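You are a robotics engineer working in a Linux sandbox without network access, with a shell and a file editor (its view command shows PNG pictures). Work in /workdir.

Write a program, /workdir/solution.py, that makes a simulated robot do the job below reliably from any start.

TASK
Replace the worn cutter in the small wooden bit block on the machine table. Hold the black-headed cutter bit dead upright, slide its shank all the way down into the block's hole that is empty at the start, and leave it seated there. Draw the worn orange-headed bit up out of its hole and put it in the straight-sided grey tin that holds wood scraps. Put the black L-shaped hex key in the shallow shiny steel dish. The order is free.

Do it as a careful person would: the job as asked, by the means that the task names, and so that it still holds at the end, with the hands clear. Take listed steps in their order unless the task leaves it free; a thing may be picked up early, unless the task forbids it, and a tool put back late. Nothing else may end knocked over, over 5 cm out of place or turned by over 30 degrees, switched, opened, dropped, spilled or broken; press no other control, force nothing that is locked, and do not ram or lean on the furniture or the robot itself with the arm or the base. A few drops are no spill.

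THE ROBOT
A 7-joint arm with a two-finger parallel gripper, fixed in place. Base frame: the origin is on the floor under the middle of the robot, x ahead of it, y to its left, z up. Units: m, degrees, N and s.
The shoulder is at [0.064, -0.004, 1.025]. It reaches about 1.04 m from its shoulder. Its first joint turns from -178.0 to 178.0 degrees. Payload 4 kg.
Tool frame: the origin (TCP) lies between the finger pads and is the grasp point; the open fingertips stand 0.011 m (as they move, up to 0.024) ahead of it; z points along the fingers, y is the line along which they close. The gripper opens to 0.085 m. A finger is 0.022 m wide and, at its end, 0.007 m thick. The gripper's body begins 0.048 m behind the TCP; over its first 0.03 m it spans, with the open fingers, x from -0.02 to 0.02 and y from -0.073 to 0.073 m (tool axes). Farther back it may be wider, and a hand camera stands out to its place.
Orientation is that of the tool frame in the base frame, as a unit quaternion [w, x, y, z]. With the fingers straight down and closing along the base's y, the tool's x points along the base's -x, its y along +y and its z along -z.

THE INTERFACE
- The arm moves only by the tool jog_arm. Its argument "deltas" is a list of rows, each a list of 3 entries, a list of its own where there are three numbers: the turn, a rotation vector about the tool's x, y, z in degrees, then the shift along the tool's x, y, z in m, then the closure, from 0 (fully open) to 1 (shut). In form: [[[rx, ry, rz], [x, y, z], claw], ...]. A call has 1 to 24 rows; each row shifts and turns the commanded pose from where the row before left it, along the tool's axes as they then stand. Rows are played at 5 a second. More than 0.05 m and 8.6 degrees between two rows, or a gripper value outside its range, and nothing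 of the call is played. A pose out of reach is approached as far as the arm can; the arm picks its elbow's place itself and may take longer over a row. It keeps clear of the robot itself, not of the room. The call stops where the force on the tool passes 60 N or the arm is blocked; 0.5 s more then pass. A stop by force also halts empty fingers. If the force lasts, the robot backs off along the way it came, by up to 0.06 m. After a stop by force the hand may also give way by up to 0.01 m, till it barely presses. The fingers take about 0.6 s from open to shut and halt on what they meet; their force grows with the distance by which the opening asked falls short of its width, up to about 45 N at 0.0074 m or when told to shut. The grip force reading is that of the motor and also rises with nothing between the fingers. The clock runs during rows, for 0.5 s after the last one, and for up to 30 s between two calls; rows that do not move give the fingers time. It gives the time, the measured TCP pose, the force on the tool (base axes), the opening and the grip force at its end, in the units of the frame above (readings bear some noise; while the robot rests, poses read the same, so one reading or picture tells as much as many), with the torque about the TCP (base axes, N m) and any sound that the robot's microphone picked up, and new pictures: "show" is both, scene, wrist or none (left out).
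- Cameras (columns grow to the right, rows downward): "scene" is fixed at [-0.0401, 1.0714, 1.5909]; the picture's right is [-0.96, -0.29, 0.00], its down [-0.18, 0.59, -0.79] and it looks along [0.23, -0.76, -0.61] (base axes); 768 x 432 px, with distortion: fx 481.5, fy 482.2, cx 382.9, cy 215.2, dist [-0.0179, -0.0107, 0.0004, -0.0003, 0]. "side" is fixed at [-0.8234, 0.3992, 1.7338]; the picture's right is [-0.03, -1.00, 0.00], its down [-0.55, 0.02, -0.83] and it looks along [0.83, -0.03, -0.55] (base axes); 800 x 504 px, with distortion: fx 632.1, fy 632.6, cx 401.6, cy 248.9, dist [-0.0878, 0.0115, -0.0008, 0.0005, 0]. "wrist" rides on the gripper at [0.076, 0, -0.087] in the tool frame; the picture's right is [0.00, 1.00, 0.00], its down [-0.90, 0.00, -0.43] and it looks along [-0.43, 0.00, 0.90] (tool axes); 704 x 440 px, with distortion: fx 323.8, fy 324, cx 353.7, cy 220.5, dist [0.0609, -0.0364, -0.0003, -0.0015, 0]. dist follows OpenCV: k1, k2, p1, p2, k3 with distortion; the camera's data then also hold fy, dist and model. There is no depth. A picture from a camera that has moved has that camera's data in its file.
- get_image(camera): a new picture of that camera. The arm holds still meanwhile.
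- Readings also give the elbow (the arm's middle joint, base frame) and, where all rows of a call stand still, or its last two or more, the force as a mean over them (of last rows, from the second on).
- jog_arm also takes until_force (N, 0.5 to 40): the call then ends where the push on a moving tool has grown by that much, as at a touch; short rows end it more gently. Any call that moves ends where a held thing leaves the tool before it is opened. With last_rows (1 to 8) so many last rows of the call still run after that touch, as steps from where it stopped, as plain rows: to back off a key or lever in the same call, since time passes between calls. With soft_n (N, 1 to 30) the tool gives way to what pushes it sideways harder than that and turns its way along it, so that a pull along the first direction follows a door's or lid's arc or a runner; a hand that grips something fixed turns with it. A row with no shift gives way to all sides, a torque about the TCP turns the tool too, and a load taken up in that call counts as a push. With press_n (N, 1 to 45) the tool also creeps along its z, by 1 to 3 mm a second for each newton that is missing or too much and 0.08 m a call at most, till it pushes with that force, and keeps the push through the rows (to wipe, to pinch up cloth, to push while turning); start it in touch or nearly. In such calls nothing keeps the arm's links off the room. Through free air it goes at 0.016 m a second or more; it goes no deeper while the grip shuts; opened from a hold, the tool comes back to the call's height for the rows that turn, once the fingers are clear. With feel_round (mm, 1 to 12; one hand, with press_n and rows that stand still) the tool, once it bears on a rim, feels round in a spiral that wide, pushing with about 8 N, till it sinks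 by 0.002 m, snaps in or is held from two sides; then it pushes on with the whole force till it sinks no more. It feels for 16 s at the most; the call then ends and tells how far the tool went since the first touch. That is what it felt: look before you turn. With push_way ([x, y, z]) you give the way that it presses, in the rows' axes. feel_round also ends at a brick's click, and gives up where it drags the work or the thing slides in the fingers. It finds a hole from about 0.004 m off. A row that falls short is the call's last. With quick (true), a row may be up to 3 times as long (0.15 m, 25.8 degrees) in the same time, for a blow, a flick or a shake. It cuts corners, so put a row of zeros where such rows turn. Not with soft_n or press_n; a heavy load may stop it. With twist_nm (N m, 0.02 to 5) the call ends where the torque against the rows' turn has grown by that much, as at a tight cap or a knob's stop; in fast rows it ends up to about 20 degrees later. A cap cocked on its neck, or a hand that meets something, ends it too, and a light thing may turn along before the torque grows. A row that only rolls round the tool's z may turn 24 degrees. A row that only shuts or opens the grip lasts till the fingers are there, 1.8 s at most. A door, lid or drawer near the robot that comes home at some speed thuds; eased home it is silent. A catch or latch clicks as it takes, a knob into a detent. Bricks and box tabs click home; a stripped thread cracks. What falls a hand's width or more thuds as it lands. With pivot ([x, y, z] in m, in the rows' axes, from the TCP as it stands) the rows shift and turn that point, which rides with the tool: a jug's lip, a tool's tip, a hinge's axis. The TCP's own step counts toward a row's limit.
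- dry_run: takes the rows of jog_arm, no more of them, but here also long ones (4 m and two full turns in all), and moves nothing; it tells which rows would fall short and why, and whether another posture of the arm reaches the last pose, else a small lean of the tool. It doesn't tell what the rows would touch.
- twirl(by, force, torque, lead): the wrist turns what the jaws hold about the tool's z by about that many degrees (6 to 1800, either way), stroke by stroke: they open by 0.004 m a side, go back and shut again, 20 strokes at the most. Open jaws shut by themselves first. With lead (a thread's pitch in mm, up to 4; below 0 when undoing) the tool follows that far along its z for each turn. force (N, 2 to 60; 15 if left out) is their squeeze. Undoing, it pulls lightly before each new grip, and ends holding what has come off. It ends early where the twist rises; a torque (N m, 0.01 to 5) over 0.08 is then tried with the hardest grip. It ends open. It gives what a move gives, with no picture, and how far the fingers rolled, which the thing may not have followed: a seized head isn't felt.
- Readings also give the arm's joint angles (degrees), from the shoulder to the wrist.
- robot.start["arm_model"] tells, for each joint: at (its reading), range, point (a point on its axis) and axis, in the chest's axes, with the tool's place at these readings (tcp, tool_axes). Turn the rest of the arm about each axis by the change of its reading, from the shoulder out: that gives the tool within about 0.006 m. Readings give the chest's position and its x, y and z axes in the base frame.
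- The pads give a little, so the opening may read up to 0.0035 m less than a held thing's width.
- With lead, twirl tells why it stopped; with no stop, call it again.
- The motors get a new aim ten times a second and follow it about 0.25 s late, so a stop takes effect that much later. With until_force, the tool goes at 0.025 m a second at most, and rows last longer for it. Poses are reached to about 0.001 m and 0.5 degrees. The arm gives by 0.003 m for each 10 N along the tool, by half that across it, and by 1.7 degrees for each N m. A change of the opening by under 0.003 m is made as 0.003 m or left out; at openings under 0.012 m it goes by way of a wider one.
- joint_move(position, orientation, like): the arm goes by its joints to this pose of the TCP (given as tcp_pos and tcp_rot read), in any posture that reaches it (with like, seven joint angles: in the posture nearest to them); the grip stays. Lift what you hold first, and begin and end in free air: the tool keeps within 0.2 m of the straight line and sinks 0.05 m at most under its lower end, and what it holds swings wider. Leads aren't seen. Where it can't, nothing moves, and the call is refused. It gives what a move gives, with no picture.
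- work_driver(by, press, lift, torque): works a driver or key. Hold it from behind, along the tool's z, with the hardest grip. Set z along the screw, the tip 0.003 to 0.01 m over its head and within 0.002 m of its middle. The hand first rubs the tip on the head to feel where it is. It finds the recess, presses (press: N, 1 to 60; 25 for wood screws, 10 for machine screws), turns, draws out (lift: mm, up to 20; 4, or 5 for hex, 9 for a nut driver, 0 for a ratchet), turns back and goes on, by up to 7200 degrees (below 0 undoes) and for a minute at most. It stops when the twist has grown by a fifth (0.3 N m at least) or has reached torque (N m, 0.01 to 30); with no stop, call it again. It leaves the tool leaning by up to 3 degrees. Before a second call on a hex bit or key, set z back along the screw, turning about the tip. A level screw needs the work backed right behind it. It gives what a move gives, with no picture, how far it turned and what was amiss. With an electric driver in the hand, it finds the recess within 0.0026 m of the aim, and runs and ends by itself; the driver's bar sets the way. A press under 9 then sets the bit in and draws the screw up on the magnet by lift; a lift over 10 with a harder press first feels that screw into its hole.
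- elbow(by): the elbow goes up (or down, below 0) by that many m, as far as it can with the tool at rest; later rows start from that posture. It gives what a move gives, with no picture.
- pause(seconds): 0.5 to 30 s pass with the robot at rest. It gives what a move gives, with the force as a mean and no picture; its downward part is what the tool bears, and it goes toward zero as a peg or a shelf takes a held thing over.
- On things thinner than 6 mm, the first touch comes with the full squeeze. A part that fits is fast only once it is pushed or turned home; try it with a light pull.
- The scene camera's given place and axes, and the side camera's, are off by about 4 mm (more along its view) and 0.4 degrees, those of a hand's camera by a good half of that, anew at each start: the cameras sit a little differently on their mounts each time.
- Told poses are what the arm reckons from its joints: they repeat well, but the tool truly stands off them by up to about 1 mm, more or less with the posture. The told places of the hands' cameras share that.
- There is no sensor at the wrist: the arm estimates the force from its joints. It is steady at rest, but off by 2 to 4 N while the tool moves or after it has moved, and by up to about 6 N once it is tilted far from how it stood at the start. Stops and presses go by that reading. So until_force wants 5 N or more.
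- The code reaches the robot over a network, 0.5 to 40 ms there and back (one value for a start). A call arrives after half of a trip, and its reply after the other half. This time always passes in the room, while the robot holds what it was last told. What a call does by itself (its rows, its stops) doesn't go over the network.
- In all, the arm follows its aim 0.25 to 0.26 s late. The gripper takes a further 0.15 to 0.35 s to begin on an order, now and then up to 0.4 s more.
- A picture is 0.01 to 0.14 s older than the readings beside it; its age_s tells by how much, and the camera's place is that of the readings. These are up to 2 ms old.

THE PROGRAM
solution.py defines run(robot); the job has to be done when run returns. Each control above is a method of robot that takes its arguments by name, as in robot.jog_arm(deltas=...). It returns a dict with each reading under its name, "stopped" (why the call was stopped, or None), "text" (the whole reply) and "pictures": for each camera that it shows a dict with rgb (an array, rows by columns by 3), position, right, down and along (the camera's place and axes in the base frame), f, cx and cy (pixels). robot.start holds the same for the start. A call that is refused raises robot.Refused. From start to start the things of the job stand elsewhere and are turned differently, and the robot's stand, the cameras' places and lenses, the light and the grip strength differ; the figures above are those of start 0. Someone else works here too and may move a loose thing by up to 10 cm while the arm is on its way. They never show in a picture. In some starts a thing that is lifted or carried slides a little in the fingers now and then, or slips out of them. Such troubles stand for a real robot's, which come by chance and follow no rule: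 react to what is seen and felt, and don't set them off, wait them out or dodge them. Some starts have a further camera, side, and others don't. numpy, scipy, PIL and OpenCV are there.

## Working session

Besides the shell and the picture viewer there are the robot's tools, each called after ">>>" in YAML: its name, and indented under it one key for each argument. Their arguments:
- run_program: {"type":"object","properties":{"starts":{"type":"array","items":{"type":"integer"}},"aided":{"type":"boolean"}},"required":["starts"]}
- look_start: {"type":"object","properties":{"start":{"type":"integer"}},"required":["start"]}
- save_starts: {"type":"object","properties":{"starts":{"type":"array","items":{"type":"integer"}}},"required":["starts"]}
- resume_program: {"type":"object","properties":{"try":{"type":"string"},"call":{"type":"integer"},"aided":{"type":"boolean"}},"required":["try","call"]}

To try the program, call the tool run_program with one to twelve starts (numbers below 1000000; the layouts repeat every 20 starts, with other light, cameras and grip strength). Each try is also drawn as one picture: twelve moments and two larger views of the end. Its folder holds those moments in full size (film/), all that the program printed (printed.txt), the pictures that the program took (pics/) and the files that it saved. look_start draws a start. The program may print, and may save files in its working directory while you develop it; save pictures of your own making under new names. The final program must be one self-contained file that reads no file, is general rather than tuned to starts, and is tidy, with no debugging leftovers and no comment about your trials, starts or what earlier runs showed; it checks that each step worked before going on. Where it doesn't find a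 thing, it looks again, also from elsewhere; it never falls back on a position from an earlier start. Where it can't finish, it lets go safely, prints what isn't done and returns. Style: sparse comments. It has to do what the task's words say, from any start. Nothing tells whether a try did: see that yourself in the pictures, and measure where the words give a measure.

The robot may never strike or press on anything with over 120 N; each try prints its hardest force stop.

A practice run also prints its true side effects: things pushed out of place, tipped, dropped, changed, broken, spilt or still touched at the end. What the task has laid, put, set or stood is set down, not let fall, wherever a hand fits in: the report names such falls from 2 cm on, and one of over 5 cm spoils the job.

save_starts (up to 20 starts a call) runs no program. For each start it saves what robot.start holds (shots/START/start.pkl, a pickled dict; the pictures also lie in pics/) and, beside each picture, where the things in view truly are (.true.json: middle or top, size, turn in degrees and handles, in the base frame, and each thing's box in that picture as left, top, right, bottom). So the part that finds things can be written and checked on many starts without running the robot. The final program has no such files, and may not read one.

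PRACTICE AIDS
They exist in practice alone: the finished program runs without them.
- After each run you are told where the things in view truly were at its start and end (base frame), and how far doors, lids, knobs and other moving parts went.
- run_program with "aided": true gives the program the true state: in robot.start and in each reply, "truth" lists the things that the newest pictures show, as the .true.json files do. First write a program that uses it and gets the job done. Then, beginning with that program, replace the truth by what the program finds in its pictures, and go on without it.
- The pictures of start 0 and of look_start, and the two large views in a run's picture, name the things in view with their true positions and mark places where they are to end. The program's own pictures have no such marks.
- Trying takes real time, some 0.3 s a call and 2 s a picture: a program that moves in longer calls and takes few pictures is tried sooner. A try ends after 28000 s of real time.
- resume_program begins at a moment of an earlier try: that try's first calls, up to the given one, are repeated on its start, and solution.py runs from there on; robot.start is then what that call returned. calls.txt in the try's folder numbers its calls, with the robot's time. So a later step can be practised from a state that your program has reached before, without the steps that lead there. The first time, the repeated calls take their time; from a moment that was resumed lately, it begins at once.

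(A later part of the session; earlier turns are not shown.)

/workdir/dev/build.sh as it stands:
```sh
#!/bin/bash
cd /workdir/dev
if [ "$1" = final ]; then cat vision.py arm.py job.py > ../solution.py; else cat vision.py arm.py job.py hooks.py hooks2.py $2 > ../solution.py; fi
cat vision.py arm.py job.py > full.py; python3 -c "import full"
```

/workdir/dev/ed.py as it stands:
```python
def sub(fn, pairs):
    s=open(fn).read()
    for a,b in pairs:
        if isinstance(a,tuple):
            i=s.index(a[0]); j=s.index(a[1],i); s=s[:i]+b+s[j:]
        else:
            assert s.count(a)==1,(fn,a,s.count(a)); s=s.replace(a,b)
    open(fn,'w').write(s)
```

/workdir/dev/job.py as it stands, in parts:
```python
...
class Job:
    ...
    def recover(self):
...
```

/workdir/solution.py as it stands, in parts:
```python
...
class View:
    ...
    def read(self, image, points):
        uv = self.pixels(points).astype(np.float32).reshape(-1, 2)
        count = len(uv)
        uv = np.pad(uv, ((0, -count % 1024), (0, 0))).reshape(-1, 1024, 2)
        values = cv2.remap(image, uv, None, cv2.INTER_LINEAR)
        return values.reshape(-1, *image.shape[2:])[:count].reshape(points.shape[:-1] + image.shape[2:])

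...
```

```bash
cd /workdir/dev && sed -n 300,590p job.py
```

```text
        self.load, self.body = name, (thing.body() - arm.place) @ arm.axes
        if name != KEY:
            self.take_note(thing)
        arm.rise(arm.place[2] + (0.03 if self.floor_at(thing.place)[1] > TABLE else 0.012), step=0.006)
        self.check_hold()

    def take_note(self, bit):
        arm = self.arm
        self.bit = turned(replace(bit, head=(bit.head - arm.place) @ arm.axes), -arm.rotation)
        self.body = self.bit.body()

    def bit_pose(self):
        arm = self.arm
        return turned(replace(self.bit, head=arm.place + arm.axes @ self.bit.head), arm.rotation)

    def check_hold(self):
        if not self.arm.holds():
            raise Trouble(f"the {self.load} slipped out of the fingers")

    def measure_bit(self):
        """The held bit's pose in the newest picture."""
        self.check_hold()
        bit = held_bit(self.view, self.load, self.bit_pose(), self.arm.axes)
        if not bit:
            raise Trouble(f"the {self.load} can't be made out between the fingers")
        self.take_note(bit)
        return bit

    def release(self):
        """Opens the fingers, and notes where the load was left."""
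        arm = self.arm
        middle = arm.place + arm.axes @ self.body.mean(0)
        if self.load == KEY:
            key = self.things[KEY]
            self.things[KEY] = Key(key.corner + at(middle - key.place, 0), key.yaw, key.hand)
        else:
            self.things[self.load] = replace(self.bit_pose(), edge=None)
        self.load = None
        arm.grip(arm.width + 0.011)

    def set_down(self, rest, deepest):
        """Lowers the load till it bears on something, and leaves it there."""
        arm = self.arm
        for z, step in ((rest + 0.016, 0.005), (deepest, 0.002)):
            if arm.feel(at(arm.place, max(z, deepest)), step):
                if arm.place[2] > max(rest + 0.018, deepest + 0.008):
                    raise Trouble(f"the {self.load} met something on its way down")
                arm.play([[[0, 0, 0], (0.0007 * arm.axes[2]).tolist(), arm.claw]])
                break
        self.check_hold()
        self.release()
        arm.rise(arm.place[2] + 0.03, step=0.01)

    def put_aside(self):
        """Sets the load down on a free part of the table, in a way that it can be taken from anew."""
        arm, middle = self.arm, self.body.mean(0)
        lean = 0.0 if self.load == KEY else righting(self.bit.axis)[0]
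        lean = 66.0 if abs(lean) > 150 else lean if -30 < lean < STEEP else 0.0
        ends = [self.things[name].place for name in (BLOCK, DISH) if name in self.things] or [arm.place]
        spots = np.linspace(ends[0], ends[-1], 17)
        tight = sum(self.ground(spots, margin) > 0 for margin in (0.02, 0.035, 0.05, 0.065, 0.08))
        spot = spots[np.argmin(tight + 3 * apart(spots, arm.place))]
        hang = -(self.body @ attitude(0, lean)[2]).min()

        def cost(pose):
            place, angles = at(pose[0], TABLE + hang), pose[1]
            awkward = self.load != KEY and abs(wrap(bearing(attitude(*angles) @ self.bit.axis) - azimuth(spot))) < 50
            return self.effort(place, angles) + self.crowding(place, angles, arm.width + 0.011) + awkward
        poses = list(self.poses(middle, at(spot, TABLE + 0.02), lean))
        place, angles = min(poses, key=cost, default=(arm.place, arm.angles))
        above = self.lowest(place, angles, hand_points(arm.width), 0.02) + 0.02
        self.carry(at(place, max(above, TABLE + hang + 0.05)), angles)
        self.set_down(TABLE + hang, TABLE + hang - 0.015)

    def recover(self):
        arm = self.arm
        try:
            if self.load and arm.holds():
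                self.put_aside()
        except Trouble:
            if arm.holds():
                arm.feel(at(arm.place, TABLE), step=0.003)
        if self.load:
            self.release()
        self.withdraw()

    # -------- tin and dish

    def plan_into(self, vessel):
        """The pose that sets the load deepest into the vessel, the height where it will rest, and the hand's limit."""
        hand, plans = hand_points(self.arm.width + 0.011), []
        hand = hand[hand[:, 2] > -0.15]
        slants = [(0, 0), (12, 0)] if self.load == KEY else product((12, -12, 24, 36, 0), (0, -12, 12))
        shifts = [np.zeros(3)] + [r * flat(a) for r in (0.007, 0.014) for a in range(0, 360, 45)]
        for (rank, slant), yaw in product(enumerate(slants), range(0, 360, 15)):
            angles = (yaw, *slant)
            if not reachable(vessel.place + 0.07 * UP, angles):
                continue
            axes = attitude(*angles)
            body, fingers = self.body @ axes.T, hand @ axes.T
            centre = at(cv2.minEnclosingCircle(body[:, :2].astype(np.float32))[0], 0)
            for shift in shifts:
                place = at(vessel.place + shift - centre, 0)
                gaps = apart((shift - centre + body)[:, None], vessel.scraps).min(1, initial=1.0)
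                floor = np.maximum(vessel.height(place + body, 0.004), (gaps < 0.003) * (TABLE + SCRAP_TOP))
                rest = (floor - body[:, 2]).max()
                limit = (vessel.height(place + fingers, 0.004) - fingers[:, 2]).max()
                bottom = max(rest, limit) + body[:, 2].min() + 3 * max(limit - rest, 0)
                cost = 50 * bottom + 8 * norm(shift) + self.effort(vessel.place, angles)
                plans.append((cost + rank * (2 if self.load == KEY else 0.01), place, angles, rest, limit))
        for _, place, angles, rest, limit in sorted(plans, key=lambda plan: plan[0]):
            if reachable(at(place, rest), angles) and reachable(at(place, vessel.place[2] + 0.085), angles):
                if max(rest, limit) + (self.body @ attitude(*angles)[2]).min() > (TABLE + vessel.place[2]) / 2 + FLOOR:
                    raise Trouble(f"the {self.load} can't be lowered far enough with this grip")
                return place, angles, rest, limit
        raise Trouble(f"the {self.load} can't be taken that far")

    def stow(self, name):
        for _ in range(4):
            before = self.things[name]
            place, angles, rest, limit = self.plan_into(before)
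            hang = -(self.body @ attitude(*angles)[2]).min()
            self.carry(at(place, max(before.place[2] + hang, limit) + 0.013), angles)
            now = self.find(name, [self.look()], before.place, 0.13) or self.locate(name)
            now.scraps = before.scraps
            if apart(now.place, before.place) < 0.008 and apart(self.arm.place, place) < 0.01:
                self.arm.go(at(place + (now.place - before.place) / 2, self.arm.place[2]), angles, within=0.001)
                return self.set_down(rest, max(rest - 0.008, limit - 0.003))
        raise Trouble(f"the {name} doesn't stay in view")

    def worn_bit_done(self):
        tin = self.locate(TIN)
        floor = grid(tin.place, 0.04, 0.002, TABLE + SCRAP_TOP)
        tin.scraps = (floor - tin.place)[from_above([self.view], floor, woodiness)[0] > 0.3]
        inside = grid(tin.place, TIN_R, 0.002, TABLE + 0.045)
        orange = from_above([self.view], inside, orangeness)[0] * (apart(inside, tin.place) < TIN_R)
        return (orange > 0.5).sum() > 12

    def stow_worn_bit(self):
        self.pick(ORANGE)
        self.stow(TIN)

    def key_done(self):
        dish = self.locate(DISH)
        key = find_key([self.view], dish.place, 0.05, TABLE + FLOOR + 0.001)
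        if not key and KEY in self.things and apart(self.things[KEY].place, dish.place) < DISH_R:
            key = self.look_around(KEY)
        return bool(key) and apart(key.place, dish.place) < 0.03

    def stow_key(self):
        self.pick(KEY)
        self.stow(DISH)

    # -------- the new bit

    def new_bit_done(self):
        block = self.locate(BLOCK)
        seated = Bit(block.hole(1) + (REACH - HOLE_DEPTH) * UP, -UP)
        bit = slide([self.view], None, seated, offsets(0.003), seated.head[2] - 0.006)
        bit = fit_upright([self.view], BLACK, bit, (0.003, 0.003, 0.006))
        return bit.score > 0.45 and bit.head[2] < seated.head[2] + 0.008

    def insertable(self):
        lean, roll = righting(self.bit.axis)
        return (-25 < lean < 9 or 68 < lean < 84) and abs(roll) < 10  # in between, the head hides the tip

    def approach(self):
        """Brings the bit, upright, to where the whole block is in view."""
        lean, roll = righting(self.bit.axis)
        hole, width = self.things[BLOCK].hole(1), self.arm.width + 0.011
        back = 0.12 if lean > STEEP else 0.02
        poses = [(place, angles) for place, angles in self.poses(self.bit.tip, hole - HOLE_DEPTH * UP, lean, roll)
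                 if reachable(place - back * flat(angles[0]), angles)]
        if not poses:
            raise Trouble("the hole is out of reach")
        place, angles = min(poses, key=lambda pose: self.effort(*pose) + self.crowding(*pose, width))
        place = place - back * flat(angles[0]) + (HOLE_DEPTH + 0.018) * UP
        clear = self.lowest(place, angles, np.vstack([self.body, hand_points(width)]), 0.015) + 0.012
        self.carry(at(place, max(place[2], clear)), angles)

    def sight_hole(self, overview):
        """Touches the block beside the hole, which fixes the tip's height, then sees the hole from close by."""
        arm, block = self.arm, self.things[BLOCK]
        angles = (arm.angles[0], *righting(self.bit.axis))
        axes = attitude(*angles)
        away = unit(at(axes @ (self.bit.tip - CAMERA), 0))
        place = block.hole(1) + 0.0135 * away - axes @ self.bit.tip
        if not reachable(place, angles):
            return None
        arm.go(place + 0.016 * UP, angles, step=0.02)
        if not arm.feel(place - 0.016 * UP) or abs(arm.place[2] - place[2]) > 0.011:
            return None
        touch = arm.place[2]
        arm.rise(touch + 0.005)
        view = self.look()
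        block = fit_block([overview, view], block, holes=(1,))
        bit = self.bit_pose()  # the shank mirrors the wood, so it is not measured anew from so near
        if face_shift(self.view, bit) > 0.0007:
            return None
        tip = view.along_ray(bit.tip, block.place[2] + arm.place[2] - touch)
        head = view.along_ray(bit.head, tip[2] - REACH * bit.axis[2])
        self.take_note(replace(bit, head=head, axis=unit(tip - head)))
        hole = fit_hole(view, block)
        return None if hole is None else hole + SLANT_BIAS * away

    def aim(self):
        """Holds the bit upright next to the hole, and gives the hole's middle."""
        for _ in range(4):
            self.approach()
            before, overview = self.things[BLOCK], self.look()
            self.measure_bit()
            if not self.insertable():
                raise Trouble("the black bit sits askew in the fingers")
            block = self.find(BLOCK, [overview], before.place, 0.1) or best([fit_block([overview], before)], 0.4)
            if not block:
                self.locate(BLOCK)
            elif apart(block.place, before.place) < 0.03:
                hole = self.sight_hole(overview)
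                if hole is not None:
                    return hole
        raise Trouble("the black bit can't be lined up with the hole")

    def push_in(self, hole):
        """Lowers the tip into the hole; tells whether it went down to the bottom."""
        arm = self.arm
        angles = (arm.angles[0], *righting(self.bit.axis))
        arm.go(hole + 0.009 * UP - attitude(*angles) @ self.bit.tip, angles, step=0.01)
        for gap in (0.0055, 0.002, -0.008):  # each step takes out most of what the one before left over
            entry = hole - arm.axes @ self.bit.tip
            if arm.feel(at(0.7 * entry + 0.3 * arm.place, entry[2] + gap), step=0.0015):
                break
        if arm.place[2] > entry[2] - 0.003:
            return False
        for force in (6.0, 10.0, 14.0):
            arm.feel(at(arm.place, entry[2] - HOLE_DEPTH - 0.006), force=force)
            if arm.place[2] < entry[2] - HOLE_DEPTH + 0.002:
                return True
        return False

    def seat_new_bit(self):
        arm = self.arm
        self.pick(BLACK)
        if not self.insertable():
            return self.put_aside()
        for ahead, aside in ((0, 0), (0, 0), (1, 0), (-1, 0), (0, 1), (0, -1)):
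            hole = self.aim()
            above = arm.place[2] + 0.01
            if self.push_in(hole + 0.0008 * (ahead * flat(arm.angles[0]) + aside * flat(arm.angles[0] + 90))):
                self.check_hold()
                self.release()
                return arm.rise(above, step=0.01)
            arm.rise(above, step=0.006)
        raise Trouble("the black bit doesn't go into the hole")


def run(robot):
    job = Job(robot)
    tasks = [("the worn bit isn't in the tin", job.worn_bit_done, job.stow_worn_bit),
             ("the new bit isn't seated", job.new_bit_done, job.seat_new_bit),
             ("the hex key isn't in the dish", job.key_done, job.stow_key)]
    job.survey([BLOCK, DISH, TIN, KEY, ORANGE, BLACK])
    undone, reasons = {}, {}
    for tries in (8, 6, 4, 0):
        undone, acted = {}, False
        for complaint, done, work in tasks:
            undone[complaint] = reasons.get(complaint, "it wasn't seen there")
            for attempt in range(tries + 1):
                try:
                    if done():
                        del undone[complaint]
                        break
                    if attempt < tries:
                        acted = True
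                        work()
                except Trouble as trouble:
                    undone[complaint] = reasons[complaint] = str(trouble)
                    with suppress(Trouble):
                        job.recover()
        if not acted and not undone:
            break
    with suppress(Trouble):
        job.withdraw()
    for complaint, reason in undone.items():
        print(f"Not done: {complaint} ({reason}).")
    if not undone:
        print("Done: the new bit is seated, the worn bit is in the tin and the hex key is in the dish.")
```

```bash
cd /workdir/dev && python3 - <<'EOF'
from ed import sub
sub("job.py", [("""                except Trouble as trouble:
                    undone[complaint] = reasons[complaint] = str(trouble)
                    with suppress(Trouble):
                        job.recover()""", """                except (Trouble, ValueError) as trouble:
                    undone[complaint] = reasons[complaint] = str(trouble)
                    with suppress(Trouble, ValueError):
                        job.recover()""")])
EOF
./build.sh final; python3 - <<'EOF'
import ast, re, collections
src=open('/workdir/solution.py').read()
tree=ast.parse(src)
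names=collections.Counter(re.findall(r'[A-Za-z_][A-Za-z_0-9]*',src))
for n in ast.walk(tree):
    if isinstance(n,(ast.FunctionDef,ast.ClassDef)) and names[n.name]<2: print('unused',n.name)
    if isinstance(n,ast.Name) and isinstance(n.ctx,ast.Store) and names[n.id]<2: print('unused var',n.id,n.lineno)
    if isinstance(n,ast.alias) and names[(n.asname or n.name)]<2: print('unused import',n.name)
print(len(src.splitlines()), max(map(len,src.splitlines())))
EOF
grep -n "print\|open(\|truth" /workdir/solution.py
```

```text
unused run
1436 120
1434:        print(f"Not done: {complaint} ({reason}).")
1436:        print("Done: the new bit is seated, the worn bit is in the tin and the hex key is in the dish.")
```

>>> run_program:
  starts: [1001]

```text
start 1001: the program ran to its end; ended at 242 s after 136 calls; force stops 0; side effects: none; picture: runs/020_start1001/film.png
truly, at the start (base frame, m): right-turning cup bit middle [0.395, 0.314, 0.927], turned 127.0 degrees; right hole of the bit block top [0.288, 0.447, 0.906], turned -45.0 degrees; left-turning cup bit middle [0.232, 0.503, 0.933], turned -45.0 degrees; scrap tin middle [0.061, 0.689, 0.935], turned -74.0 degrees; hex key middle [0.449, 0.384, 0.902], turned 165.0 degrees; screw dish middle [0.495, 0.174, 0.918], turned -41.0 degrees; hinge arm middle [0.653, 0.332, 0.94], turned to -0.0 degrees (shut 0.0, open 100.0); bit block middle [0.26, 0.475, 0.916], turned -45.0 degrees; cup hinge middle [0.665, 0.346, 0.91], turned -43.0 degrees; hinge arm middle [0.711, 0.274, 0.94], turned to -0.0 degrees (shut 0.0, open 100.0); hinge arm middle [0.709, 0.387, 0.94], turned to -0.0 degrees (shut 0.0, open 100.0); cup hinge middle [0.725, 0.286, 0.91], turned -48.0 degrees; hinge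 arm middle [0.767, 0.329, 0.94], turned to -0.0 degrees (shut 0.0, open 100.0); cup hinge middle [0.721, 0.401, 0.91], turned -41.0 degrees
truly, at the end (base frame, m): right-turning cup bit middle [0.289, 0.446, 0.933], turned 144.0 degrees; right hole of the bit block top [0.289, 0.447, 0.906], turned -45.0 degrees; left-turning cup bit middle [0.071, 0.676, 0.921], turned 20.0 degrees; scrap tin middle [0.061, 0.688, 0.935], turned -73.0 degrees; hex key middle [0.494, 0.177, 0.906], turned -165.0 degrees; screw dish middle [0.495, 0.174, 0.918], turned -41.0 degrees; hinge arm middle [0.653, 0.332, 0.94], turned to -0.0 degrees (shut 0.0, open 100.0); hinge arm middle [0.711, 0.274, 0.94], turned to -0.0 degrees (shut 0.0, open 100.0); cup hinge middle [0.665, 0.346, 0.91], turned -43.0 degrees; cup hinge middle [0.725, 0.286, 0.91], turned -48.0 degrees; hinge arm middle [0.709, 0.387, 0.94], turned to -0.0 degrees (shut 0.0, open 100.0); hinge arm middle [0.767, 0.329, 0.94], turned to -0.0 degrees (shut 0.0, open 100.0); cup hinge middle [0.721, 0.401, 0.91], turned -41.0 degrees; cup hinge middle [0.78, 0.342, 0.91], turned -45.0 degrees; hinge tray middle [0.759, 0.38, 0.914], turned -45.0 degrees; bit block middle [0.26, 0.475, 0.916], turned -45.0 degrees
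truly, parts that move: hinge arm turns from 0 (shut) to 100 (open) degrees: -0 at the start, -0 to -0 on the way, -0 at the end; hinge arm turns from 0 (shut) to 100 (open) degrees: -0 at the start, -0 to -0 on the way, -0 at the end; hinge arm turns from 0 (shut) to 100 (open) degrees: -0 at the start, -0 to -0 on the way, -0 at the end; hinge arm turns from 0 (shut) to 100 (open) degrees: -0 at the start, -0 to -0 on the way, -0 at the end; drill head slides from 0 (shut) to 192 (open) mm: -0 at the start, -0 to -0 on the way, -0 at the end; hinge arm turns from 0 (shut) to 100 (open) degrees: -0 at the start, -0 to -0 on the way, -0 at the end; motor stop button slides from 0 (shut) to 5 (open) mm: -0 at the start, -0 to -0 on the way, -0 at the end; emergency stop button slides from 0 (shut) to 12 (open) mm: 0 at the start, 0 to 0 on the way, 0 at the end
Done: the new bit is seated, the worn bit is in the tin and the hex key is in the dish.
```

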